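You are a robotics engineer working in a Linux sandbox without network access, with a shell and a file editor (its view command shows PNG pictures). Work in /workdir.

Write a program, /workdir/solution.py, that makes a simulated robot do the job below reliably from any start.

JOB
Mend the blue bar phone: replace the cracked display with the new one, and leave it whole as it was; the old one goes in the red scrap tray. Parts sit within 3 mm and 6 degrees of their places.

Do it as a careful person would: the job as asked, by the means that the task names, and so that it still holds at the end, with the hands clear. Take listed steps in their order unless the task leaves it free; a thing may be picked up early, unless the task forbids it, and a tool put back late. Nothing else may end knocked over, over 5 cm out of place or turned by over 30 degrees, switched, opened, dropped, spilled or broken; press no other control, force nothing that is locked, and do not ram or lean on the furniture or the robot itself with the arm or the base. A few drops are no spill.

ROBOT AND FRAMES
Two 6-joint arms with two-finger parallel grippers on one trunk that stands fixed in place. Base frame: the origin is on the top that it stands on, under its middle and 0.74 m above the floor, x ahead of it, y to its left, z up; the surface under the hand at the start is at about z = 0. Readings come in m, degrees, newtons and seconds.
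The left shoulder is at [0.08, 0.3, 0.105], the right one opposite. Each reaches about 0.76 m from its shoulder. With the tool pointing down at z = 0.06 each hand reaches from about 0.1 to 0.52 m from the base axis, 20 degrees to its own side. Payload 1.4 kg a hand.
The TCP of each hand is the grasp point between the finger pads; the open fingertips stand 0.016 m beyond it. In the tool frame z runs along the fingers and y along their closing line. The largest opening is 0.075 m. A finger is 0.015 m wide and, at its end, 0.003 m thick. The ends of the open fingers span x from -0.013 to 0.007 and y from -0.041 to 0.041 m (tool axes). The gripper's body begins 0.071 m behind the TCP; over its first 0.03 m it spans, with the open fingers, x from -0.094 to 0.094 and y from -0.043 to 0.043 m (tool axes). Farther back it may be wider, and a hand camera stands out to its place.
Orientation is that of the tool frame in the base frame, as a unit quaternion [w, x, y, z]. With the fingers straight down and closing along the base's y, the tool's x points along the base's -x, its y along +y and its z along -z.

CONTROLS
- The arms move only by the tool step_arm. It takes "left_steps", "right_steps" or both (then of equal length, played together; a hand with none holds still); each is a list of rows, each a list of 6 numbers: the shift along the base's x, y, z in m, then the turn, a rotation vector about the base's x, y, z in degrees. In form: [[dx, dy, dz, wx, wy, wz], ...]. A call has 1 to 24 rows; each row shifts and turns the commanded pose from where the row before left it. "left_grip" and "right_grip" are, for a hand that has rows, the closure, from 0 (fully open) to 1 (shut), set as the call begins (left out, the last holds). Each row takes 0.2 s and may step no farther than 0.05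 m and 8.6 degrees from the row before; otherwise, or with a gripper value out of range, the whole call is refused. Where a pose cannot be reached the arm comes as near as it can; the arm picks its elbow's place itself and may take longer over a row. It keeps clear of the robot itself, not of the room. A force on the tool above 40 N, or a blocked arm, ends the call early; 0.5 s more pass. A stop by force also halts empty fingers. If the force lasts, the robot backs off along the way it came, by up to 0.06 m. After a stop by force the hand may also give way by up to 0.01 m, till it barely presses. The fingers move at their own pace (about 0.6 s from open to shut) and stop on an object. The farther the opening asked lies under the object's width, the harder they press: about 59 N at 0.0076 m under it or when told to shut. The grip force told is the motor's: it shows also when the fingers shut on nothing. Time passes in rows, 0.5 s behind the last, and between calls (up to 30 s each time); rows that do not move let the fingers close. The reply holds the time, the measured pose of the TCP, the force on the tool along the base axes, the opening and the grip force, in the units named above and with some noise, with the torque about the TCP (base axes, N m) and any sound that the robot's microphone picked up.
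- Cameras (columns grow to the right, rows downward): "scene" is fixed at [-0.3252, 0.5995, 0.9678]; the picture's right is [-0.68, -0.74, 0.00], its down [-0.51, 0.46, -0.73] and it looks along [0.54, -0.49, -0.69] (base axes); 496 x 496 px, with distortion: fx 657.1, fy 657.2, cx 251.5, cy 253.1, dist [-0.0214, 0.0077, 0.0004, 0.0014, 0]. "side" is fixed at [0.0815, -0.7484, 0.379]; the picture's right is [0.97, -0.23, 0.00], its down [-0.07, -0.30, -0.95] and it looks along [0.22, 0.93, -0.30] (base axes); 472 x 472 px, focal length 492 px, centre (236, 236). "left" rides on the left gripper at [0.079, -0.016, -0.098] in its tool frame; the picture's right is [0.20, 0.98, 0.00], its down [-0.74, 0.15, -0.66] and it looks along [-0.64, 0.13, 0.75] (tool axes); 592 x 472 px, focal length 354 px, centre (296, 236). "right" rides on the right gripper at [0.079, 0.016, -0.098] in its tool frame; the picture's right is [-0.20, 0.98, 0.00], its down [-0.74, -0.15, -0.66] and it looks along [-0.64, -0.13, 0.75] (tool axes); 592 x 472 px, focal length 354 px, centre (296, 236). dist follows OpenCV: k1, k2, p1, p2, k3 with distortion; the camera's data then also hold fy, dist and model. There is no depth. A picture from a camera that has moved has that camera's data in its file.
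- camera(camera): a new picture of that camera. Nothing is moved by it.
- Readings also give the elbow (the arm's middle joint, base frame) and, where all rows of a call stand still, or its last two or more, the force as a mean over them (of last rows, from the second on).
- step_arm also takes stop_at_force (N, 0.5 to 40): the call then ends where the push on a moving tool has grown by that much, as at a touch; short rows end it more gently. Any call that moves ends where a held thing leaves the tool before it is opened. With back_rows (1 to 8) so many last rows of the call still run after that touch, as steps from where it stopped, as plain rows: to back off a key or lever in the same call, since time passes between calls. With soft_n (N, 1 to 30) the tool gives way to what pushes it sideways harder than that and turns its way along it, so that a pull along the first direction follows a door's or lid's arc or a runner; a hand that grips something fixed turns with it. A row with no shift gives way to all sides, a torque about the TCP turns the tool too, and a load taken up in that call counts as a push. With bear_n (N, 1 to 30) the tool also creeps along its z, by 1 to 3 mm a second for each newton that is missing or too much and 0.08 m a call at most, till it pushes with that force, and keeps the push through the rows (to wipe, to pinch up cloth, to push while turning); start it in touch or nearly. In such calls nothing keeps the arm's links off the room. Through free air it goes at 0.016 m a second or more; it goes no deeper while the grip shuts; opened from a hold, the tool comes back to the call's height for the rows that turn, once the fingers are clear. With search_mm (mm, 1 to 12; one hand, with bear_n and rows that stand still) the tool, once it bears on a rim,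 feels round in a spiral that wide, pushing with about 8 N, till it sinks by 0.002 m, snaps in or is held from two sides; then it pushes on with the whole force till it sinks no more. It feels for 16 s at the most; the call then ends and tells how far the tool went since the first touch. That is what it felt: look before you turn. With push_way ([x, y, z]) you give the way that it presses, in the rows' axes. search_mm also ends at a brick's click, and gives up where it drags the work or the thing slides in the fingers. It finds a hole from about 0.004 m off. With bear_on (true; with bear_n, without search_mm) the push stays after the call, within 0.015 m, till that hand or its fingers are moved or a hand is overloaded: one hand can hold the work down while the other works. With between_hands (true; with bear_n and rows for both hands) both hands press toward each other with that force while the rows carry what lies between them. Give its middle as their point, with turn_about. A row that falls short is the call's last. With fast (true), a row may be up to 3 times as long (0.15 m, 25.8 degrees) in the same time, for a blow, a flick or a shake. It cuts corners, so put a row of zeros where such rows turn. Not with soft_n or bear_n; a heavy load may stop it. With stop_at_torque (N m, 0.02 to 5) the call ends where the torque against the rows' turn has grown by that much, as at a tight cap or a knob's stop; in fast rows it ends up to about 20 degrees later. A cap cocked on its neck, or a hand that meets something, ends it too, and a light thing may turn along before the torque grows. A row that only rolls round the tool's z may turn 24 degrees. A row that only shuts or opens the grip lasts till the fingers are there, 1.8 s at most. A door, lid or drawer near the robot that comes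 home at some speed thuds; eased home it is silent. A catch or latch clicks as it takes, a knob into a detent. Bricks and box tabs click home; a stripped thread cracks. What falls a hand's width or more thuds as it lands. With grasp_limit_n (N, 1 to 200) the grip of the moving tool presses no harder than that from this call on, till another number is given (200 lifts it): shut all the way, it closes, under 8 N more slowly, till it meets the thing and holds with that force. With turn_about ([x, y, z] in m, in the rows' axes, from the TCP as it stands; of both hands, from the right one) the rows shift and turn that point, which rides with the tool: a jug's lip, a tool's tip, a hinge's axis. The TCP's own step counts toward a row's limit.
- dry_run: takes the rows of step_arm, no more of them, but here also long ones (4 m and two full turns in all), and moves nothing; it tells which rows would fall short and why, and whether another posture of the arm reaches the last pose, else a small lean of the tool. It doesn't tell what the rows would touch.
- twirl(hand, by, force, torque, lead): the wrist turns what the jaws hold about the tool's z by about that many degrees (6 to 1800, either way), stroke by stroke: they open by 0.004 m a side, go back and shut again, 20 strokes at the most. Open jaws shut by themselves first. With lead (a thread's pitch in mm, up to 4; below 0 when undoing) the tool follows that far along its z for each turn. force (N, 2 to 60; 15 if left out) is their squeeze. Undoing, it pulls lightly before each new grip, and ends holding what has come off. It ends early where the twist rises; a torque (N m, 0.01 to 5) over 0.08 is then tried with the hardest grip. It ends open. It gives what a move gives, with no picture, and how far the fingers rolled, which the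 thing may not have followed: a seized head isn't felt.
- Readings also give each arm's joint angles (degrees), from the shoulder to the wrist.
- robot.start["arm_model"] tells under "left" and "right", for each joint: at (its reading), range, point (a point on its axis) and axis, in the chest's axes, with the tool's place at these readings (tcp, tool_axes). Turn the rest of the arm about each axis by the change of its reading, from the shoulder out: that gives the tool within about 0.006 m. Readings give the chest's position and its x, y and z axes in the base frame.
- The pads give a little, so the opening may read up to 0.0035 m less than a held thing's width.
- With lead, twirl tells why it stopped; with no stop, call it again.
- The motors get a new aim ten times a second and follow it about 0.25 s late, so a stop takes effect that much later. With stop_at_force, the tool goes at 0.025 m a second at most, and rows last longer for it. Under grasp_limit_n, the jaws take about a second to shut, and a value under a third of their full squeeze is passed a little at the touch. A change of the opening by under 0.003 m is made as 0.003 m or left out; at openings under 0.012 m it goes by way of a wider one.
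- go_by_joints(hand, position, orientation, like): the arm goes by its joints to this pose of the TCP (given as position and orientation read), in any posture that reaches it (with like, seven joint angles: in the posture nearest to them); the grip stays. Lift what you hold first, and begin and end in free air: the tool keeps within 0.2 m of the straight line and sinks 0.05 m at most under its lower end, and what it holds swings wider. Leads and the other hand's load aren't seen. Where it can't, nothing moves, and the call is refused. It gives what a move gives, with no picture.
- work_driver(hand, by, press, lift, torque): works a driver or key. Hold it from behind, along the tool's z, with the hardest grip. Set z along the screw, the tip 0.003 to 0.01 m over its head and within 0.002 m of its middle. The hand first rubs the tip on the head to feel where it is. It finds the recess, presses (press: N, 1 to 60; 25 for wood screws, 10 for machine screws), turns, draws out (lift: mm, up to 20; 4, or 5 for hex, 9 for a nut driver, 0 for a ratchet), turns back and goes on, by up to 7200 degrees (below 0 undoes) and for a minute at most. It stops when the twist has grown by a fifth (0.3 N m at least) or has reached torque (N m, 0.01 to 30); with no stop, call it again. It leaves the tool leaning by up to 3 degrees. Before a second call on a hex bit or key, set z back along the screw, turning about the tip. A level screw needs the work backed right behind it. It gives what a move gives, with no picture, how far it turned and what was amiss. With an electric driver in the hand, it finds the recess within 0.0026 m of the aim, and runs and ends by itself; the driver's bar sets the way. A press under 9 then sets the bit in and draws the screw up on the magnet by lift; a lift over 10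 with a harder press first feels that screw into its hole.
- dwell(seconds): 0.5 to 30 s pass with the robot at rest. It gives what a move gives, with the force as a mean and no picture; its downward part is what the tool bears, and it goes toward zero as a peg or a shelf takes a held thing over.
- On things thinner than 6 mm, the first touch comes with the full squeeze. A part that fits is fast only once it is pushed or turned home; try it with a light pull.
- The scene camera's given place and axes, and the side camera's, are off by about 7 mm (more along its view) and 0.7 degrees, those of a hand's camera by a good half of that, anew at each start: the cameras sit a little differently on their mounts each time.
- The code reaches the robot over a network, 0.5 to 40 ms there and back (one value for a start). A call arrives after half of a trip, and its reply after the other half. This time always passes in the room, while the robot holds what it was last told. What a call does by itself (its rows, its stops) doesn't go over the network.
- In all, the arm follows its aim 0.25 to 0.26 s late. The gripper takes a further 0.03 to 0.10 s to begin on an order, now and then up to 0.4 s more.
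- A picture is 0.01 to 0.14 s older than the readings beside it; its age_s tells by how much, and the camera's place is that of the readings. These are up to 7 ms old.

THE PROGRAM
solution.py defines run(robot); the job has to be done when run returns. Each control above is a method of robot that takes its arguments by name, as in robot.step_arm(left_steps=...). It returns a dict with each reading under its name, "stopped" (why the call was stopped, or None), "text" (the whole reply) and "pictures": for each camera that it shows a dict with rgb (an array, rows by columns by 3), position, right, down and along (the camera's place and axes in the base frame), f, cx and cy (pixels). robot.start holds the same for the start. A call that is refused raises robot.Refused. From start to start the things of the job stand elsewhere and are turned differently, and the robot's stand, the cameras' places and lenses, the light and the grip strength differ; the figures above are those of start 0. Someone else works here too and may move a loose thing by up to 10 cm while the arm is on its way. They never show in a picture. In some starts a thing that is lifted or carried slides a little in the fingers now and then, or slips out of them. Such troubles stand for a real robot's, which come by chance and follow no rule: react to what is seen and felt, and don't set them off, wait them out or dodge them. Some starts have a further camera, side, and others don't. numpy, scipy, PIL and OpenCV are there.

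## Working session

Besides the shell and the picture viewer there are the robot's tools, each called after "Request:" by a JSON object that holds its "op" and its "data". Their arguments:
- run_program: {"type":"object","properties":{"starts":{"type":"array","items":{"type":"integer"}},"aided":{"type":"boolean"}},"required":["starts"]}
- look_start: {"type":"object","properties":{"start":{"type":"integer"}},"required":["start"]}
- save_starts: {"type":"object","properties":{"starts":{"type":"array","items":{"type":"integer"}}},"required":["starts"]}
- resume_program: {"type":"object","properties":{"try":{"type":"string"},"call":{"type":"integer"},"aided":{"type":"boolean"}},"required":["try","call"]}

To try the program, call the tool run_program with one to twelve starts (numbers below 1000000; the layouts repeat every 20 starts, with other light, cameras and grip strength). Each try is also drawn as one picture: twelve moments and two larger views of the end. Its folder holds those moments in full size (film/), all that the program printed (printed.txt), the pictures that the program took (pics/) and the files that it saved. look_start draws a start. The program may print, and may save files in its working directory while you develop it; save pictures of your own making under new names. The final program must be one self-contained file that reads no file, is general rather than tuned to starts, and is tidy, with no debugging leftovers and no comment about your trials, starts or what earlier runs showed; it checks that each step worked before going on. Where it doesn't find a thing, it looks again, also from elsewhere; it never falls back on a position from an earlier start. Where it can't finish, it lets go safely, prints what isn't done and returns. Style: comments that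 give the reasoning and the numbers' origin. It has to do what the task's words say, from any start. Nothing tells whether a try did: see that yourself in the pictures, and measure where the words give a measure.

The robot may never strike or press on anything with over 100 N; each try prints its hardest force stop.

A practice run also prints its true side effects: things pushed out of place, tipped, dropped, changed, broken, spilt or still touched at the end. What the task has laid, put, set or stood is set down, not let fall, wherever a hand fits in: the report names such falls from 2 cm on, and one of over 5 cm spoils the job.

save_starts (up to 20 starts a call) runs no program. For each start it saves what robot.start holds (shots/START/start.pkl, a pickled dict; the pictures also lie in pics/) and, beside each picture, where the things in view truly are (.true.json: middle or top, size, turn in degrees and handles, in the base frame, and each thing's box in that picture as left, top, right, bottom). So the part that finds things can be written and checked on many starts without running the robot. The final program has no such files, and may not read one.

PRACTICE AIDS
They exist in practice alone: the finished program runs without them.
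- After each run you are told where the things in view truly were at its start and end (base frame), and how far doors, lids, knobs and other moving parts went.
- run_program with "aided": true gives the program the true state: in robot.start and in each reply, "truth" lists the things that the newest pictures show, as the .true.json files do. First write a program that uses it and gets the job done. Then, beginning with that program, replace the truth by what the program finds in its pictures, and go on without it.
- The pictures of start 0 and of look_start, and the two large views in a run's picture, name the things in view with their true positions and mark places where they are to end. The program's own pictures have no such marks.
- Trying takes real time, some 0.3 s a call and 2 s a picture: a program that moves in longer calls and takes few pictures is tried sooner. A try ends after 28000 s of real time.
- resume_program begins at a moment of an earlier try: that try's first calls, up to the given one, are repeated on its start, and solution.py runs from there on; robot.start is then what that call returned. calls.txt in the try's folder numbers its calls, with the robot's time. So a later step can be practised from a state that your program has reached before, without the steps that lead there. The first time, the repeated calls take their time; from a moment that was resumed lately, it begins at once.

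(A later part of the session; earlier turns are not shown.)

```bash
cd /workdir/dev; wc -l src/*; cat src/f_job.py
```

```text
  123 src/a_geom.py
  126 src/b_models.py
  141 src/c_vision.py
  208 src/d_arm.py
  431 src/e_bench.py
  454 src/f_job.py
  155 src/z_debug.py
 1638 total
# ---------------------------------------------------------------- the job

ROOM = 10                   # the fingers open this much wider than the part
PUSH = 5                    # a piece that is no farther from its seat still overlaps it, and can be pushed home
LIGHT_GRIP = 15             # they meet it with this force, so that it is not jolted more than need be


@dataclass(eq=False)
class Hold:
    """A way to hold a part: the tool's pose in the part's frame, and how much room to leave for the hand's error."""
    cost: float
    arm: Arm
    grasp: np.ndarray
    spare: float = 7


@dataclass(eq=False)
class Place:
    """A pose that a part may have, and what it then rests on."""
    cost: float
    support: Thing
    pose: np.ndarray


class Job(Bench):
    """Moves the parts, one step at a time; after each step the next is chosen from where the parts then are."""

    def __init__(self, robot):
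        super().__init__(robot)
        self.setbacks = []          # arms and tool poses at which something has gone wrong
        self.falls = []             # where parts have slipped from the fingers
        self.blocked = []           # where a part could not be set down
        self.suspects = []          # loose things that someone may have moved into the way of the fingers

    # ------------------------------------------------------------ planning

    def bare_places(self, part, yaws):
        """Places on the table where a part can be laid, the best first.

        The frame has the first choice: with its loose pieces it should go the shortest way, and turn the least.
        """
        middle, cells, cell = MAP
        points = grid(middle, cells, cell)
        taken = self.clutter / self.evidence
        boxes = [(solid[0], pose()) for solid in ROBOT] + [(model.box, T) for model, T in self.others(part)]
        boxes += [(SHELL, T) for T in self.blocked]
        if part is self.cover and self.frame.base is self.phone:
            boxes += [(STEEL, place.pose) for place in self.goals(self.frame, self.table)[:1]]
        for box, T in boxes:
            taken[outside(box, apply(inv(T), points)) < 3] = 100
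        # No farther out than the phone, where the arms reach well and the leaflets are not in the way.
        way, care = points - self.phone.pose[:3, 3], 3 if part is self.frame else 1
        detour = care * norm(way, axis=2) / 150 + np.maximum(190 - points[..., 0], 0) / 40 + 100 * (way[..., 0] > 12)
        places = []
        for yaw in yaws:
            around = outside(part.model.box, apply(pose(yaw=-yaw), grid(np.zeros(3), 61, cell))) < 14   # for fingers
            cost = cv2.filter2D(taken, -1, around / around.sum()) * 30 + detour
            best = (cost == cv2.erode(cost, np.ones((13, 13)))) & (cost < 12)
            turn = care * abs(wrap(yaw - bearing(part.pose[:3, 0])))
            places += [Place(c + turn / 90, self.table, pose(*p, yaw)) for c, p in zip(cost[best], points[best])]
        return sorted(places, key=lambda place: place.cost)[:150]

    def goals(self, part, destination):
        """The places that the part may have at its destination."""
        if destination is part.home:
            return [Place(0, destination, part.target)]
        if destination is self.table:
            return self.bare_places(part, bearing(part.pose[:3, 0]) + np.arange(0, 360, 30))
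        inside = (pose(x, y, 4, yaw) for x in (0, -12, 12, -22, 22) for y in (0, -10, 10) for yaw in range(0, 360, 30))
        return [Place(abs(T[0, 3]) / 20 + abs(T[1, 3]) / 10, destination, destination.pose @ T) for T in inside
                if outside(BIN_IN, apply(T, part.footprint(0))).max() < -3]     # on the tray's floor, 4 mm thick

    def holds(self, part, askew):
        """The ways to hold a part. Leaning the tool adds reach. What lies askew may have room for the fingers only
        higher up or toward one end, and what has fallen close beside something only on its far side."""
        holds, end = [], part.model.box[2] / 5
        shifts = [(0, 0, 0)] + [(x, 0, z) for x in (0, -end, end) for z in (0, 1.2)][1:] * askew
        if part.wall:
            shifts += [(part.wall[0] - part.pinch[0], side * (part.model.box[3] - part.wall[1]) / 2, 0)
                       for side in (1, -1)]
        for arm, turn, lean, (x, y, z) in itertools.product(self.arms, range(0, 360, 90), (0, -10, 10, -20, 20), shifts):
            corner = 5 * np.sin(np.radians(abs(lean)))      # the fingertip is 10 mm wide, so a corner dips
            grasp = pose(x, y, z + corner) @ pose(*part.pinch, turn, lean) @ DOWN @ pose(z=-TIP)
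            if part.width(grasp) + ROOM < WIDE and not (x and turn % 180) and not (y and abs(lean) > 10):
                holds.append(Hold((lean / 10) ** 2 + abs(x) / end + abs(y) / 4 + z, arm, grasp))
        return holds

    def toll(self, hold, place):
        """The cost of having a part at this place with this hold; infinite if that is plainly out of reach."""
        arm, tool = hold.arm, place.pose @ hold.grasp
        if abs(arm.heading(tool)[1]) > 135 or not 120 < apart(tool, arm.foot) < 550:
            return np.inf
        setbacks = sum(arm is other and apart(tool, X) < 15 and norm(minus(tool, X)) < 15 for other, X in self.setbacks)
        beyond = apply(tool, BODY)[:, 0].max() - self.phone.pose[0, 3]      # a leaflet stands behind the phone
        return hold.cost / 2 + place.cost + arm.strain(tool) + 2 * setbacks + max(0, beyond - 120) / 20

    def possible(self, part, hold, place):
        """Whether fingers and gripper have room there, and the arm reaches it."""
        arm, tool, spare = hold.arm, place.pose @ hold.grasp, hold.spare
        tips = apply(tool, np.concatenate(arm.fingers(FINGER_SOLID, part.width(hold.grasp) + ROOM)))
        tips[:, 2] += 2.5 * (part.freedom is ASKEW or part.freedom is HELD)     # they may be stopped a little short
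        return (not (place.support is part.home and part.by_wall(hold.grasp))
                and tips[:, 2].min() > 0 and self.gap(tips, part) > spare / 2
                and self.gap(apply(tool, BODY), part) > spare
                and min(arm.slack(tool), arm.slack(pose(z=30) @ tool)) > 1 + spare / 2
                and self.reaches(arm, *(pose(*shift) @ tool for shift in spare * np.r_[np.eye(2), -np.eye(2)])))

    def plan(self, part, destination):
        """How to hold a part and where to take it: to its destination, or if no hold serves well at both ends, to
        a place on the table where it can be taken afresh, by either hand."""
        toll, possible = functools.cache(self.toll), functools.cache(functools.partial(self.possible, part))

        def cheapest(routes):
            """Those routes, lists of (hold, place), that can be taken, by their cost. Checks are made when needed."""
            priced = sorted(((sum(toll(*stop) for stop in route), route) for route in routes), key=lambda r: r[0])
            return ((cost, route) for cost, route in priced if cost < np.inf and all(possible(*s) for s in route))

        goals, here = self.goals(part, destination), Place(0, part.base, part.pose)
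        if part is self.held:
            legs = lambda place, hold=Hold(0, part.base, inv(part.local), 0): [[(hold, place)]]
        else:
            holds = self.holds(part, part.freedom is ASKEW)
            legs = lambda place: [[(hold, here), (hold, place)] for hold in holds]
        best = list(itertools.islice(cheapest(leg for goal in goals for leg in legs(goal)), 1))
        if destination is not self.table and not (best and best[0][0] < 6):
            ends = [route[0] for hold in self.holds(part, False)
                    for _, route in itertools.islice(cheapest([(hold, goal)] for goal in goals), 1)]
            ends = sorted(ends, key=lambda end: toll(*end))[:8]
            stops = [Place(1 + place.cost / 4, self.table, place.pose) for place in self.goals(part, self.table)]
            best += itertools.islice(cheapest(leg + [(end[0], stop), end]
                                              for stop in stops for leg in legs(stop) for end in ends), 1)
        if not best:
            raise Failure(f'the hands cannot bring the {part.name} to the {destination.name}')
        return next(stop for stop in min(best, key=lambda option: option[0])[1] if stop[1] is not here)

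    def pushing_hold(self, piece):
        """If a piece lies partly in its seat: a hold whose fingers close the way that it has to go, or None."""
        x, y, z, _, _, yaw = abs(offset(piece.pose, piece.target))
        if max(x, y, 2 * z, yaw / 4) > PUSH:
            return None
        seat = Place(0, piece.home, piece.target)
        holds = [hold for hold in self.holds(piece, False) if (abs(hold.grasp[0, 1]) > .7) == (x > max(y, .7))]
        return next((hold for hold in sorted(holds, key=lambda hold: self.toll(hold, seat))
                     if self.toll(hold, seat) < 6 and self.possible(piece, hold, seat)), None)

    # ------------------------------------------------------------ handling

    def lookout(self, arm, tool):
        """Above and short of a tool pose, from where the camera sees the place whole."""
        return arm.eased(arm.drawn_in(tool, np.clip(apart(tool, arm.foot) - 170, 0, 30)) @ pose(z=-55))

    def lose(self, thing):
        thing.put(self.table, thing.pose, thing.freedom)
        thing.lost = True

    def must(self, seen, thing):
        if not seen and not (thing is self.held and thing.model.small):     # the fingers hide much of a small part
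            if thing.freedom is LEVEL or thing.freedom is ASKEW:
                self.lose(thing)
            elif not self.held:                             # it cannot move, so the hands have lost their bearings
                for arm in self.arms:
                    arm.error = np.zeros(6)
            raise Mishap(f'the {thing.name} is not where it was')

    def must_see(self, picture, *things):
        for thing in things:
            self.must(self.see(picture, thing), thing)

    def shake(self, T):
        """Something has fallen or jammed at T, so what lies open and loose in its seat near by has to be checked."""
        for part in self.parts:
            lid = self.cover if part in self.pieces else self.frame
            if part.base is part.home and not part.snaps and lid.base is not self.phone and apart(part.pose, T) < 130:
                part.freedom = ASKEW

    @staticmethod
    def steer(arm, goal, look, tolerance, tries):
        """Bring the tool to the pose goal(), which each look() renews. At every nudge it sticks and slips by about a
        millimetre, so a close tolerance takes several tries. Returns what the fingertips miss."""
        for _ in range(tries):
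            arm.settle(goal(), .75 * tolerance[1], .65 * tolerance[2])
            arm.relax()
            look()
            miss = abs(offset(arm.pose @ pose(z=TIP), goal() @ pose(z=TIP)))
            if (miss < tolerance).all():
                break
        return miss

    def pinch(self, arm, part, grasp, in_seat=False):
        """Steer the fingers round a part, or round its seat, and close them lightly."""
        def look(radius=0):
            self.must(self.spot(arm.photo(), part.anchor, radius * (part.anchor is part)), part.anchor)

        def goal(rise=0):
            return (part.target if in_seat else part.pose) @ pose(z=rise) @ grasp

        planned, width = part.pose, part.width(grasp)
        opening = width + ROOM + 1.5 * PUSH * in_seat
        self.travel(arm, self.lookout(arm, goal()))
        arm.grip(opening + 4)
        look(130)
        if norm(minus(part.pose, planned)) > 25:
            raise Mishap(f'the {part.name} has moved')
        arm.move(goal(part.model.top + 6), pace=12)
        arm.grip(opening)
        look()
        arm.move(goal(1), pace=6)
        tolerance, tries = ((2, .45, .8, 2, 2, 1.2), 12) if in_seat else ((2, 1.5, .7, 2, 2, 2), 4)
        if (self.steer(arm, goal, look, tolerance, tries) > [6, 4.5, 2.8, 6, 6, 6]).any():
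            self.suspects = [thing for thing in self.things
                             if thing.freedom is LEVEL and thing not in part.stack and apart(thing.pose, planned) < 200]
            raise Mishap(f'the fingers cannot get round the {part.name}')
        arm.grip(0, LIGHT_GRIP)
        if abs(arm.width - width + .5) > 1.8:               # the pads give a little
            part.retry(.5 if arm.width > width else -.5)    # they met the rim, or passed over the part
            arm.grip(opening)
            raise Mishap(f'the fingers missed the {part.name}')

    def pick(self, arm, part, grasp):
        """Grip a part and draw it up."""
        self.pinch(arm, part, grasp)
        arm.grip(0, part.force)
        arm.load, start = arm.width, arm.read
        miss = offset(inv(part.pose) @ arm.pose, grasp) * [1, 0, 1, 0, 1, 0]    # the fingers centre and square it
        part.put(arm, arm.pose @ inv(grasp @ twist(miss)), HELD)
        # A part that is snapped in lets go at 7 to 15 N, and the arm gives about 1.5 mm for each newton.
        arm.lift(11, 4)
        while minus(arm.read, start)[2] < 6:
            if arm.lag < -50:
                arm.relax()
                self.release(arm, part)
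                raise Mishap(f'the {part.name} does not come off')
            arm.lift(5, 3)
        self.must_see(arm.photo(), part)

    def push_home(self, arm, piece, grasp):
        """Fingers that close right over the middle of the seat take the piece there, and it drops off its rim."""
        self.pinch(arm, piece, grasp, in_seat=True)
        self.setbacks.append((arm, arm.pose))               # should it not have, another way is tried next
        self.release(arm, piece)
        piece.put(piece.home, piece.target, ASKEW)

    def release(self, arm, part):
        """Let go, and draw back for a look."""
        part.put(self.table, part.pose, ASKEW)
        arm.grip(arm.width + 9)
        arm.lift(part.model.top + 10, 6)
        arm.move(self.lookout(arm, pose(z=-part.model.top - 10) @ arm.pose))
        return arm.photo()

    def lay(self, arm, part, support, goal):
        """Set a part down on the table or in the tray."""
        place = inv(support.pose) @ goal
        self.travel(arm, goal @ inv(part.local))
        picture = arm.photo()
        self.see(picture, part)
        if support is self.tray:
            self.must(self.see(picture, support, 130), support)
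            if apart(support.pose @ place, goal) > 25 or abs(minus(support.pose @ place, goal)[5]) > 15:
                raise Mishap('the tray has moved')
            goal = support.pose @ place
        arm.move(pose(z=6) @ goal @ inv(part.local), pace=6)
        arm.touch_down(goal @ inv(part.local), 2)
        if part.pose[2, 3] > goal[2, 3] + 10:
            self.blocked.append(goal)
            raise Mishap(f'something is in the way of the {part.name}')
        arm.ease_off()
        picture = self.release(arm, part)
        if support is self.tray:
            self.must_see(picture, support)
        part.put(self.table, at_height(levelled(part.pose), goal[2, 3]), LEVEL)
        self.must_see(picture, part)

    def insert(self, arm, part):
        """Put a part into its seat. Most have half a millimetre of play and nothing that guides them in."""
        def look():
            self.must_see(arm.photo(), part.home.anchor, part)

        def goal(rise=0, aside=0):
            return part.target @ pose(0, aside, rise) @ inv(part.local)

        self.travel(arm, goal())
        look()
        arm.move(goal(part.hover + 4), pace=6)
        look()
        if part in self.pieces:     # rubbing on the rim would twist it in the fingers, so it is let go just above that
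            arm.move(goal(part.hover + 1), pace=6)
            if self.steer(arm, lambda: goal(part.hover), look, (.5, .5, 1, 3, 3, 1.2), 20)[:3].max() > 3:
                raise Mishap(f'the {part.name} does not go in')
        else:
            self.land(arm, part, goal, look)
        picture = self.release(arm, part)
        part.put(part.home, part.pose, ASKEW)
        if part.snaps:
            self.judge(picture, part)
        if part is self.frame:      # on its way a piece may have hopped onto its rim, and the cover would hide that
            for piece in (piece for piece in self.pieces if piece.base is part):
                piece.freedom = ASKEW
                self.confirm(picture, piece)

    def land(self, arm, part, goal, look):
        """Friction bends each descent. So the part is set down lightly, and lifted and aimed afresh until it is seen
        to be in. Only then is it pressed, if it has to snap."""
        for aside in (0, 0, 0, -.4, .4, 0, -.7, .7, -1, 1):
            arm.sounds = ''
            arm.settle(goal(part.hover + 4, aside), .6, 1.5)
            arm.touch_down(goal(0, aside), 1.3)
            look()
            if (part.misfit(part.pose) < part.fit).all():
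                break
            arm.move(goal(part.hover + 5), pace=6)
        else:
            raise Mishap(f'the {part.name} does not go in')
        while part.snaps and 'snap' not in arm.sounds:
            if arm.force[2] > 33 or arm.lag > 55:
                arm.relax()
                self.shake(part.pose)
                raise Mishap(f'the {part.name} does not snap in')
            arm.lift(-4, 2)
        arm.ease_off()

    def confirm(self, picture, part):
        """Take a part as seated, if it is plainly seen to lie flat in its seat."""
        flat = self.sighting(picture, part, part.target, LEVEL)
        if flat.score > .78 and (part.misfit(flat.true) < part.play).all():
            part.put(part.home, part.target, FIXED)
        return part.freedom is FIXED

    def judge(self, picture, part):
        """Decide whether a part sits in its seat or lies loose. False if the picture does not show."""
        if not self.see(picture, part.home.anchor):
            return False
        if not self.confirm(picture, part):
            if not self.spot(picture, part, 0):
                return False
            seated = (part.misfit(part.pose) < part.play).all()
            part.put(*((part.home, part.target, FIXED) if seated else (self.table, part.pose, part.freedom)))
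        return True

    def check(self, part):
        """Judge a part from above; from the side, lying on the rim is hard to tell from lying a little aside."""
        pictures = itertools.chain(self.pictures_of(part.pose, 2, steep=True), self.pictures_of(part.pose, 2))
        self.must(any(self.judge(picture, part) for picture in pictures), part)

    # ------------------------------------------------------------ the order of things

    def to_do(self):
        """The parts that are not yet where they next belong, each with that place."""
        def pending(*steps):
            return [(part, place) for part, place in steps
                    if part.base is not place or part.lost or part.freedom is ASKEW]

        def urgency(piece):         # first those that have yet to be looked at, then those whose seats are free
            return piece.base is self.frame or piece.lost, self.headroom(apply(piece.target, piece.footprint(0)), piece)

        if not self.old.lost and self.old.base is self.table:
            inside = apply(inv(self.tray.pose), self.old.pose[:3, 3])
            if outside(BIN_IN, inside) < -17 and inside[2] < 9:
                self.old.put(self.tray, self.old.pose, FIXED)
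        displays = pending((self.old, self.tray), (self.new, self.phone))
        pieces = pending(*((piece, self.frame) for piece in sorted(self.pieces, key=urgency, reverse=True)))
        opening = pending((self.cover, self.table)) if displays or pieces else []
        if displays or pieces and self.frame.base is not self.phone:
            opening += pending((self.frame, self.table))
        # A display that has fallen may lie on the pieces; otherwise a piece may have fallen into the displays' way.
        fallen = any(part is self.held or part.base is self.table and part.freedom is ASKEW for part, _ in displays)
        closing = pending((self.frame, self.phone), (self.cover, self.phone))
        return opening + (displays + pieces if fallen else pieces + displays) + closing

    def find(self, thing):
        """Look where it was last, then where something has fallen, then everywhere."""
        places = [thing.pose] + [T for T in self.falls[::-1] if 50 < apart(T, thing.pose) < 200][:1]
        if not any(self.inspect(thing, T, 140, 3) for T in places):
            self.search(thing)

    def advance(self, part, destination):
        """One step toward having the part at its destination: find it, check it, pick it up, or put it down."""
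        held = self.held
        if held and held.base.emptied:                      # it has slipped out, and lies somewhere below
            held.base.load = 0
            held.put(self.table, at_height(held.pose, 0), ASKEW)
            self.falls.append(held.pose)
            self.shake(held.pose)
            return self.lose(held)
        if held and (held is not part or destination.lost):
            part, destination = held, self.table
        while self.suspects:
            thing = self.suspects.pop()
            self.inspect(thing, thing.pose, 130, 2)
        for thing in (part, destination):
            if thing.lost:
                return self.find(thing)
        if part.base is part.home and part.freedom is ASKEW:
            return self.check(part)
        push = not held and destination is self.frame and self.pushing_hold(part)
        hold, place = (push, None) if push else self.plan(part, destination)
        arm, tool = hold.arm, (place.pose if held else part.pose) @ hold.grasp
        try:
            if push:
                self.push_home(arm, part, hold.grasp)
            elif not held:
                self.pick(arm, part, hold.grasp)
            elif place.support is part.home:
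                self.insert(arm, part)
            else:
                self.lay(arm, part, place.support, place.pose)
        except Mishap:
            if not arm.emptied:                             # a slip is chance; anything else may happen again
                self.setbacks.append((arm, tool))
            raise

    def mend(self):
        for picture in self.search(self.phone, self.new, self.tray):
            self.note(picture)
        for _ in range(90):                                 # thirteen steps do it if nothing goes wrong
            steps = self.to_do()
            if not steps:
                return
            try:
                self.advance(*steps[0])
            except Mishap as mishap:
                print('again:', mishap)
        raise Failure('too many steps went wrong')

    def set_down(self, anywhere):
        """Lay what is still held on a bare place, or anywhere: straight down from where it is."""
        if self.held and anywhere:
            self.held.base.touch_down(at_height(self.held.base.pose, TIP), 3)
            self.held.base.ease_off()
            self.release(self.held.base, self.held)
        elif self.held:
            self.advance(self.held, self.table)

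    def withdraw(self):
        """Empty the hands and park them, as far as that can be done."""
        for step, argument in [(self.set_down, False), (self.set_down, True)] + [(self.park, arm) for arm in self.out]:
            try:
                step(argument)
            except (Failure, Mishap, self.robot.Refused) as trouble:
                print('while withdrawing:', trouble)


def run(robot):
    job = Job(robot)
    try:
        job.mend()
        print('done')
    except (Failure, Mishap, robot.Refused) as trouble:
        print('stopped:', trouble)
        print('not done:', ', '.join(f'{part.name} to {place.name}' for part, place in job.to_do()))
    finally:
        job.withdraw()
```

```bash
cd /workdir/dev; cat src/e_bench.py
```

```text
# ---------------------------------------------------------------- where the things are

SURE, LIKELY = .95, .65                     # shares of a thing's edges that have to be found

# Hand poses (x, y, z, yaw, pitch; mirrored for the right hand) from which the cameras cover all that the arms reach.
# They keep close to the robot, because nothing is known yet of what stands farther out.
TOURS = [[(190, 400, 145, 100, 0), (210, 380, 205, 45, -20), (240, 220, 175, 30, -10), (240, 120, 175, -10, -10),
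          (240, 160, 205, -75, -20), (210, 130, 145, -135, 0), (210, 300, 145, -75, -10)],
         [(210, 380, 175, 60, -10), (240, 380, 205, 30, -20), (240, 300, 175, 60, -20), (180, 160, 145, 0, 0),
          (240, 220, 205, -45, -20), (240, 100, 205, -75, -20), (240, 300, 145, -75, -10)]]
PARKED = (190, 400, 145, 35, 0)
LANE = 215                  # at this x the gripper, which spans 103 mm all round, is clear of trunk and leaflets
ELBOW_ROOM = 195            # nearer to its own foot, a low hand meets the arm with its camera (by dry_run)
CRUISE = 90                 # an empty hand travels with its fingertips well above all that lies on the table
ROBOT = [(disc(0, 0, 104), 0, 88), (disc(0, 0, 44), 88, 999)] + [(disc(60, y, 90), 0, 150) for y in (-300, 300)]
MAP = np.array([250, 50, 0]), 300, 3        # middle, cells and cell size of the map of the table

Sighting = namedtuple('Sighting', 'score seen true freedom picture')


class Thing:
    """Something on the bench. It rides on its base: the table, another thing, or the arm that holds it."""

    def __init__(self, name, model, turns=(0,)):
        self.name, self.model, self.turns = name, model, turns      # turns at which it could be mistaken
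        self.base, self.local, self.freedom, self.lost = None, pose(), LEVEL, True

    @property
    def pose(self):
        return self.base.pose @ self.local if self.base else self.local

    @property
    def stack(self):
        """This thing, the one that it rides on, and so on."""
        return [self] + getattr(self.base, 'stack', [])

    @property
    def anchor(self):
        """What to look for in order to know where this thing is: the lowest one that it is seated on."""
        return self.base.anchor if self.freedom is FIXED and self.base.base else self

    def put(self, base, T, freedom):
        self.base, self.local, self.freedom, self.lost = base, inv(base.pose) @ T, freedom, False


class Part(Thing):
    """A part of the phone.

    home, seat: what it belongs on, and its pose there; hover: from this height over the seat it may meet something;
    fit: how far aside and above the seat its corners may seem to be when it is in; snaps: whether it is pressed home;
    pinch: the point between the fingertips when it is held; force: of that grip;
    wall: x and width of the side wall beside its window, by which it can be taken as well.
    """

    def __init__(self, name, model, turns, home, seat, hover, fit, snaps, pinch, force, wall=None):
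        super().__init__(name, model, turns)
        self.home, self.seat, self.hover, self.fit, self.snaps = home, seat, hover, np.array(fit), snaps
        # Once let go it may slide against its rim, which with the error of a picture makes up to 1.3 mm. A snap is
        # surer than a picture.
        self.play = 2 * self.fit if snaps else np.maximum(self.fit + [.25, 1], 1.3)
        self.pinch, self.force, self.best_pinch, self.wall = np.array(pinch, float), force, pinch[2], wall

    @property
    def target(self):
        return self.home.pose @ self.seat

    def misfit(self, T):
        """How far aside, and how far above or below, its corners at T are from their places in the seat."""
        corners = np.array([(x, y, 0) for x in (-.5, .5) for y in (-.5, .5)]) * [*self.model.box[2:4], 0]
        miss = abs(apply(inv(self.target) @ T, corners) - corners)
        return np.array([miss[:, :2].max(), miss[:, 2].max()])

    def retry(self, rise):
        """After a miss, aim the next grip a little higher or lower, but not ever farther."""
        self.pinch[2] = np.clip(self.pinch[2] + rise, self.best_pinch - 1, self.best_pinch + 1)

    def footprint(self, margin):
        """Points that fill its underside and a margin round it."""
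        x, y, length, width, radius = self.model.box
        return patch((x, y, length + 2 * margin, width + 2 * margin, radius + margin), 0, 3)

    def by_wall(self, grasp):
        return self.wall and abs(grasp[1, 3]) > 15

    def width(self, grasp):
        """Its width between the fingers, with the tool at the pose grasp in its own frame."""
        return self.wall[1] if self.by_wall(grasp) else self.model.box[2 + int(abs(grasp[1, 1]) > .7)]


class Bench:
    """The arms and the things, and how the things are found."""

    def __init__(self, robot):
        self.robot, self.arms = robot, [Arm(robot, 'right'), Arm(robot, 'left')]
        self.out = set(self.arms)                           # the arms that are not parked
        self.table, self.phone, self.tray = Thing('table', None), Thing('phone', HOLDER, (0, 180)), Thing('tray', TRAY)
        self.table.lost = False
        # The fingertips have to stay above the rims of the seats, and above the housing under frame and cover. The
        # frame is held at its centre of mass, where the closing fingers jolt its loose pieces the least.
        self.old, self.new = (Part(name, model, (0, 90, 180, 270), self.phone, pose(24, 0, 16.3), 2, (.9, 1.8), False,
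                                   (0, 0, 3), 22)
                              for name, model in (('cracked display', CRACKED), ('new display', WHOLE)))
        self.frame = Part('frame', FRAME, (0, 180), self.phone, pose(z=16.3), 6, (2, 3.5), True, (-8, 0, 2.3), 45,
                          (22, 7.8))
        self.cover = Part('cover', COVER, (0, 180), self.phone, pose(z=16.1), 7, (2, 3.5), True, (0, 0, 4.5), 45,
                          (-18, 8.4))
        self.pieces = [Part(name, model, (0,), self.frame, pose(x, 0, 6.5), 1.5, (.55, 2.5), False, (0, 0, 2.5), 15)
                       for name, model, x in (('keypad', KEYPAD, -36), ('call key strip', CALL_KEYS, -6),
                                              ('earpiece', EARPIECE, 52.1))]
        self.parts = [self.old, self.new, self.frame, self.cover, *self.pieces]
        self.things = [self.phone, self.tray, *self.parts]
        for part in self.parts:
            if part is not self.new:
                part.put(part.home, part.target, FIXED)
        # Until a picture shows it bare, the table counts as cluttered.
        self.clutter, self.evidence = np.full((2, MAP[1], MAP[1]), 1e-3)

    @property
    def held(self):
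        return next((part for part in self.parts if part.base in self.arms), None)

    def others(self, thing):
        """The models and poses of the things whose places are known, but for this one and what rides on it."""
        return [(other.model, other.pose) for other in self.things
                if thing not in other.stack and not any(below.lost for below in other.stack)]

    def gap(self, points, thing=None):
        """How near these points come, sideways, to the robot and to the things but this one."""
        gaps = []
        for solids, T in [(ROBOT, pose())] + [(model.solids, T) for model, T in self.others(thing)]:
            local = apply(inv(T), points)
            gaps += [outside_solid(solid, local)[local[:, 2] < solid[2]].min(initial=99) for solid in solids]
        return min(gaps)

    def headroom(self, points, thing):
        """How high these points are above the table and the things but this one."""
        heights = [points[:, 2].min()]
        for model, T in self.others(thing):
            local = apply(inv(T), points)
            heights += [local[outside_solid(solid, local) < 0, 2].min(initial=999) - solid[2] for solid in model.solids]
        return min(heights)

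    # ------------------------------------------------------------ seeing

    def edges(self, picture, thing, T, doubtful=True):
        """The edges that the picture should show of a thing at T and of the parts on it, with or without those that
        are not known to be in their seats."""
        parts, screens = [], self.others(thing)
        for rider in (other for other in self.things if thing in other.stack):
            local = inv(thing.pose) @ rider.pose
            screens.append((rider.model, T @ local))
            if doubtful or all(link.freedom is FIXED for link in rider.stack[:rider.stack.index(thing)]):
                parts.append((rider.model, local))
        return picture.in_view(parts, T, screens)

    def sighting(self, picture, thing, guess, freedom, start=None):
        """Fit a thing to a picture from a guess at its pose.

        Where it is seen differs from the guess partly because the thing is elsewhere, and partly because the camera
        is. The difference is shared out between them by their covariances, as in a Kalman filter.
        """
        R, lever = guess[:3, :3].T, guess[:3, 3] - picture.camera[:3, 3]
        J = np.block([[R, R @ np.radians(np.cross(np.eye(3), lever)).T], [0 * R, R]])
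        own = np.diag(thing.model.leeway(freedom) ** 2)
        spread = own + (freedom is not HELD) * (J * picture.doubt ** 2) @ J.T
        start = guess if start is None else start
        least = min(len(thing.model.points) / (5 if thing.model.tint else 3.5), 150)    # a glimpse proves nothing
        seen, score = picture.fit(self.edges(picture, thing, start), guess, spread, start, least=least)
        if score > .4:                                      # other edges may be in view from where the fit has got to
            seen, score = picture.fit(self.edges(picture, thing, seen, False), guess, spread, seen, (4, 3, 2, 2), least)
            score *= picture.bears_out(thing.model, seen, self.others(thing))
        step = offset(seen, guess)
        pull = np.linalg.solve(spread, step)
        if thing.freedom is ASKEW and thing.turns[1:] and abs(offset(seen, thing.pose)[5]) > 90:
            score -= .1                                     # a short fall hardly turns a thing round
        return Sighting(score - max(0, step @ pull - 6) / 200, seen, guess @ twist(own @ pull), freedom, picture)

    def anywhere(self, picture, thing, middle, radius):
        """Sightings of what looks like a thing, turned any way, within radius of middle. The phone is told by its
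        cover. What has fallen is sought at the heights of tray, holder and phone as well."""
        model, rise = (COVER, self.cover.seat[2, 3]) if thing is self.phone else (thing.model, 0)
        for z, freedom in [(0, LEVEL)] + [(z, ASKEW) for z in (5, 13, 21) if thing.freedom is ASKEW]:
            start = pose(*middle[:2], z + rise, bearing(thing.pose[:3, 0]))
            for T in picture.likely_poses(model.face, model.tint, start, radius, 180 if thing.turns[1:] else 90):
                yield max((self.sighting(picture, thing, at_height(T, z) @ pose(yaw=turn), freedom)
                           for turn in thing.turns), key=lambda sighting: sighting.score)

    def nearby(self, picture, thing, radius):
        """Sightings of a thing: where it should be, then as far off as the hand may err or a held part slide."""
        T, freedom = thing.pose, thing.freedom
        yield self.sighting(picture, thing, T, freedom)
        edges = self.edges(picture, thing, T)
        depth = min(5, 1.5 * thing.model.leeway(freedom)[2] + picture.doubt[2] * (freedom is not HELD))
        starts = [pose(z=z) @ T for z in (0, -depth, depth)]
        for guesses in zip(*(picture.likely_poses(edges, thing.model.tint, start, 40, 12) for start in starts)):
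            for guess in guesses:
                yield self.sighting(picture, thing, guess, freedom)
        if radius:
            yield from self.anywhere(picture, thing, T[:3, 3], radius)

    def see(self, picture, thing, radius=0):
        """Find a thing in a picture just taken, and correct its pose and the hand's. True if it is there.

        With a radius it may also have been moved by that much.
        """
        def best_of(sightings, best=None):
            merit = lambda sighting: sighting.score - .05 * (sighting.freedom is ASKEW)
            while not (best and best.score > SURE) and (sighting := next(sightings, None)):
                best = max(best or sighting, sighting, key=merit)
            return best

        first = best_of(self.nearby(picture, thing, radius))
        # A fit can catch on an edge beside the right one; small kicks along and about each axis free it.
        kicks = np.kron([[1], [-1]], np.diag([2, 2, 3, 4, 4, 3]))
        best = best_of((self.sighting(picture, thing, first.true, first.freedom, first.seen @ twist(kick))
                        for kick in kicks), first)
        if best.score < LIKELY:
            return False
        if thing.freedom is not FIXED:
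            level = at_height(best.true, thing.pose[2, 3] * (thing.freedom is LEVEL))
            thing.put(thing.base, level if best.freedom is LEVEL else best.true, best.freedom)
        correction, arm = thing.pose @ inv(best.seen), picture.arm
        arm.error, picture.camera = minus(correction @ arm.pose, arm.read), correction @ picture.camera
        if thing is self.phone or thing is self.frame:      # these are landmarks for what lies on or beside them
            picture.doubt = picture.doubt / 10
        return True

    def note(self, picture):
        """Enter into the map where a picture shows edges on the table; a near view outweighs the far ones."""
        points, pixels, slopes = picture.from_above(*MAP)
        edges = np.clip((norm(slopes, axis=(0, 3)) - .06) / .1, 0, 1)
        weight = picture.shows(pixels) * (300 / norm(points - picture.camera[:3, 3], axis=2)) ** 4 / picture.doubt[0]
        self.clutter += weight * edges
        self.evidence += weight

    # ------------------------------------------------------------ getting about

    def reaches(self, arm, *goals):
        """Whether the robot itself finds that the tool can get to these poses, which lie close together. An arm that
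        has yet to be parked does not count as in the way."""
        stops = self.way(arm, at_height(arm.pose, CRUISE), at_height(goals[0], CRUISE))
        stops = [arm.eased(T) for T in stops[::len(stops) // 12 + 1]] + list(goals)
        verdict = self.robot.dry_run(**arm.rows([plus(T, -arm.error) for T in stops])[0])['text']
        return 'fall short' not in verdict or 'other arm' in verdict and bool(self.out - {arm})

    def travel(self, arm, goal):
        """Go to a tool pose, or with a part in the hand to a place above it, with the other arm parked."""
        for other in self.out - {arm}:
            self.park(other)
        self.out.add(arm)
        self.route(arm, goal)

    def route(self, arm, goal):
        if arm.squeeze > 8 and not self.held:               # a step broke off with the fingers shut, maybe on something
            arm.grip(arm.width + 10)
        for _ in range(3):
            if self.held:
                stops = self.skim(arm, self.held, self.way(arm, arm.pose, goal))
            else:
                stops = self.way(arm, *(at_height(T, max(CRUISE, T[2, 3])) for T in (arm.pose, goal)))
            stops = [arm.eased(T) for T in stops] + [goal] * (not self.held)
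            arm.move(*stops, pace=10 if self.held is self.frame else 25)    # its pieces lie loose
            if arm.strayed > 6:     # more than friction explains: the robot cuts steps by a little without a word
                arm.command = arm.read.copy()
            if norm(minus(arm.pose, stops[-1])) < 10:
                return
            # It has come up against a limit or against itself; toward the middle of its reach it is free again.
            arm.move(pose(z=8) @ arm.drawn_in(arm.pose, np.clip(apart(arm.pose, arm.foot) - 280, -25, 25)))
        raise Mishap(f'the {arm.side} arm fell short')

    @staticmethod
    def way(arm, start, goal):
        """Stops from start to goal. What is tall stands at the back of the table, so the hand draws back before it
        goes sideways or turns."""
        def in_lane(T, x):
            x = max(x, arm.foot[0, 3] + np.sqrt(max(0, ELBOW_ROOM ** 2 - (T[1, 3] - arm.foot[1, 3]) ** 2)))
            X = pose(x - T[0, 3]) @ T
            return plus(X, [0, 0, 0, 0, 0, arm.heading(X)[0] - arm.heading(T)[0]])      # with the wrist as it was

        turn = abs(sum(arm.heading(start)) - sum(arm.heading(goal)))
        if apart(start, goal) < 70 and turn < 35:
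            return [start, goal]
        far = abs(start[1, 3] - goal[1, 3]) > 130 or turn > 35
        x = LANE if far else max(LANE, min(start[0, 3], goal[0, 3]))
        first, last = in_lane(start, x), in_lane(goal, x)
        return [start, first, *(in_lane(T, x) for T in arm.line(first, last, 50)), goal]

    def skim(self, arm, part, stops):
        """The same way, but just high enough for the part to pass over everything, so that it comes to no harm
        should it slip. The hand errs by 3 mm where it last took its bearings, and the more the farther it goes."""
        way = stops[:1] + [T for A, B in zip(stops, stops[1:]) for T in arm.line(A, B, 25)]
        points = apply(part.local, part.footprint(20))
        unseen = max(thing.model.top * thing.lost for thing in self.things)     # what is lost may be anywhere
        heights = np.array([T[2, 3] - min(self.headroom(P, part), P[:, 2].min() - unseen) + 6 + apart(T, way[0]) / 35
                            for T in way for P in [apply(T, points)]])
        along = np.cumsum([0] + [apart(A, B) for A, B in zip(way, way[1:])])
        return [at_height(T, max(heights - abs(along - s))) for T, s in zip(way, along)]       # slopes of 1 in 1

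    @staticmethod
    def stance(arm, x, y, z, yaw, pitch):
        return pose(x, arm.sign * y, z, arm.sign * yaw, pitch) @ DOWN

    def park(self, arm):
        self.route(arm, self.stance(arm, *PARKED))
        self.out.discard(arm)

    # ------------------------------------------------------------ searching

    def tour(self, views):
        """Pictures of the whole table, from both hands and from the fixed camera."""
        pictures = []
        for arm in self.arms:
            if arm in self.out:
                self.park(arm)
        for arm in self.arms:
            arm.grip(WIDE)
            arm.error, own = np.zeros(6), []
            self.out.add(arm)
            for view in views:
                arm.move(self.stance(arm, *view))
                own.append(arm.photo())
            if not arm.calibrated:
                arm.calibrate(own)
            self.park(arm)
            pictures += own
        scene = self.robot.camera(camera='scene')['pictures']['scene']
        return pictures + [Picture(scene, camera_pose(scene))]

    def overviews(self, T, steep=False):
        """Arms and tool poses from which to see a place, from different sides, the easiest first.

        A steep view is near, and has the place at the edge of the picture where the camera looks almost straight down.
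        """
        options = []
        backs = (-36,) if steep else (40, 80, 120, 160, 200)
        for arm, yaw, back in itertools.product(self.arms, range(-180, 180, 20), backs):
            view = pose(*T[:2, 3], T[2, 3] + 48 if steep else 135, yaw) @ pose(-back) @ DOWN
            beyond = apply(view, BODY)[:, 0].max() - T[0, 3]            # toward the leaflets
            if (steep or view[0, 3] < max(240, T[0, 3] - 140)) and apart(view, arm.foot) > 150:
                cost = beyond / 40 if steep else abs(back - 110) / 60
                options.append((cost + arm.strain(view) + .3 * (arm not in self.out), arm, yaw, view))
        used = []
        for _, arm, yaw, view in sorted(options, key=lambda option: option[0]):
            if all(abs(wrap(yaw - other)) > 30 for other in used) and self.gap(apply(view, BODY)) > 20 \
                    and arm.slack(view) > 3 and self.reaches(arm, view):
                used.append(yaw)
                yield arm, view

    def pictures_of(self, T, count, steep=False):
        """Go and take pictures of a place, from up to so many sides."""
        for arm, view in itertools.islice(self.overviews(T, steep), count):
            self.travel(arm, view)
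            if arm.width < WIDE - 3:
                arm.grip(WIDE)
            yield arm.photo()

    def spot(self, picture, thing, radius):
        """Like see, but with the hand's bearings taken first from the landmark near by, if there is one. A fallen
        thing may hide much of that, so both are looked at again once it is known what hides what."""
        for reach in (radius, 0)[:1 + (thing.freedom is ASKEW)]:
            for landmark in (self.phone, self.frame):
                known = landmark.base is self.table and landmark.freedom is not ASKEW and not landmark.lost
                if known and thing not in (landmark, self.phone) and apart(thing.pose, landmark.pose) < 90 \
                        and self.see(picture, landmark):
                    break
            if not self.see(picture, thing, reach):
                return False
            if thing.freedom is ASKEW:
                self.bed(thing, picture.camera[:3, 3])
        return True

    def bed(self, part, eye):
        """Make use of what a part may lie on. A small one lies where the line of sight comes down on something, give
        or take the rims on the frame, which are 1 mm high. With nothing under it, a part lies level on the table."""
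        if part.model.small:
            T = levelled(part.pose) if norm(minus(part.pose, levelled(part.pose))) < 6 else part.pose
            ray, points = (T[:3, 3] - eye) / (eye[2] - T[2, 3]), part.footprint(-1)
            poses = (pose(*ray * drop) @ T for drop in itertools.count(-6, .15))
            part.put(part.base, next(X for X in poses if self.headroom(apply(X, points), part) < .5), ASKEW)
        if self.headroom(apply(at_height(part.pose, 99), part.footprint(2)), part) > 96:
            part.put(self.table, at_height(levelled(part.pose), 0), LEVEL)

    def inspect(self, thing, T, radius, views):
        """Look for a thing near T, from up to so many sides. True if it is found."""
        thing.local = T
        for picture in self.pictures_of(T, views):
            if self.spot(picture, thing, radius):
                self.note(picture)
                return True
        return False

    def identify(self, pictures, thing):
        """Take the place on which the most pictures agree, and make sure by a closer look.

        The leaflet shows the parts as well, but it stands upright, so its pictures seem to lie elsewhere in each view.
        """
        found = []
        for picture in pictures:
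            ahead = picture.camera[:3, 3] + 230 * unit(picture.camera[:3, 2] * [1, 1, 0])
            found += self.anywhere(picture, thing, *((ahead, 250) if picture.arm else (MAP[0], 450)))
        found = [sighting for sighting in found if sighting.score > .5]
        for _ in range(3):
            if not found:
                return
            groups = [[other for other in found if apart(one.true, other.true) < 35] for one in found]
            group = max(groups, key=lambda group: sum((sighting.score - .5) ** 2 for sighting in group))
            found = [sighting for sighting in found if not any(sighting is member for member in group)]
            best = max(group, key=lambda sighting: sighting.score)
            steps = [minus(sighting.true, best.true) for sighting in group]
            thing.put(self.table, plus(best.true, np.mean([s for s in steps if abs(s[5]) < 20], 0)), best.freedom)
            if thing is self.phone:
                thing.freedom = FIXED                       # from now on everything is reckoned from it
            if self.inspect(thing, thing.pose, 0 if thing is self.phone else 45, 2):
                return
            thing.freedom, thing.lost = LEVEL, True

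    def search(self, *things):
        """Search the whole table, and if need be again from other places."""
        pictures = []
        for views in TOURS:
            pictures += self.tour(views)
            for thing in things:
                if thing.lost:
                    self.identify(pictures, thing)
            missing = ([thing.name for thing in things if thing.lost]
                       + [arm.side + ' fingers' for arm in self.arms if not arm.calibrated])
            if not missing:
                return pictures
        raise Failure('could not make out the ' + ' or the '.join(missing))
```

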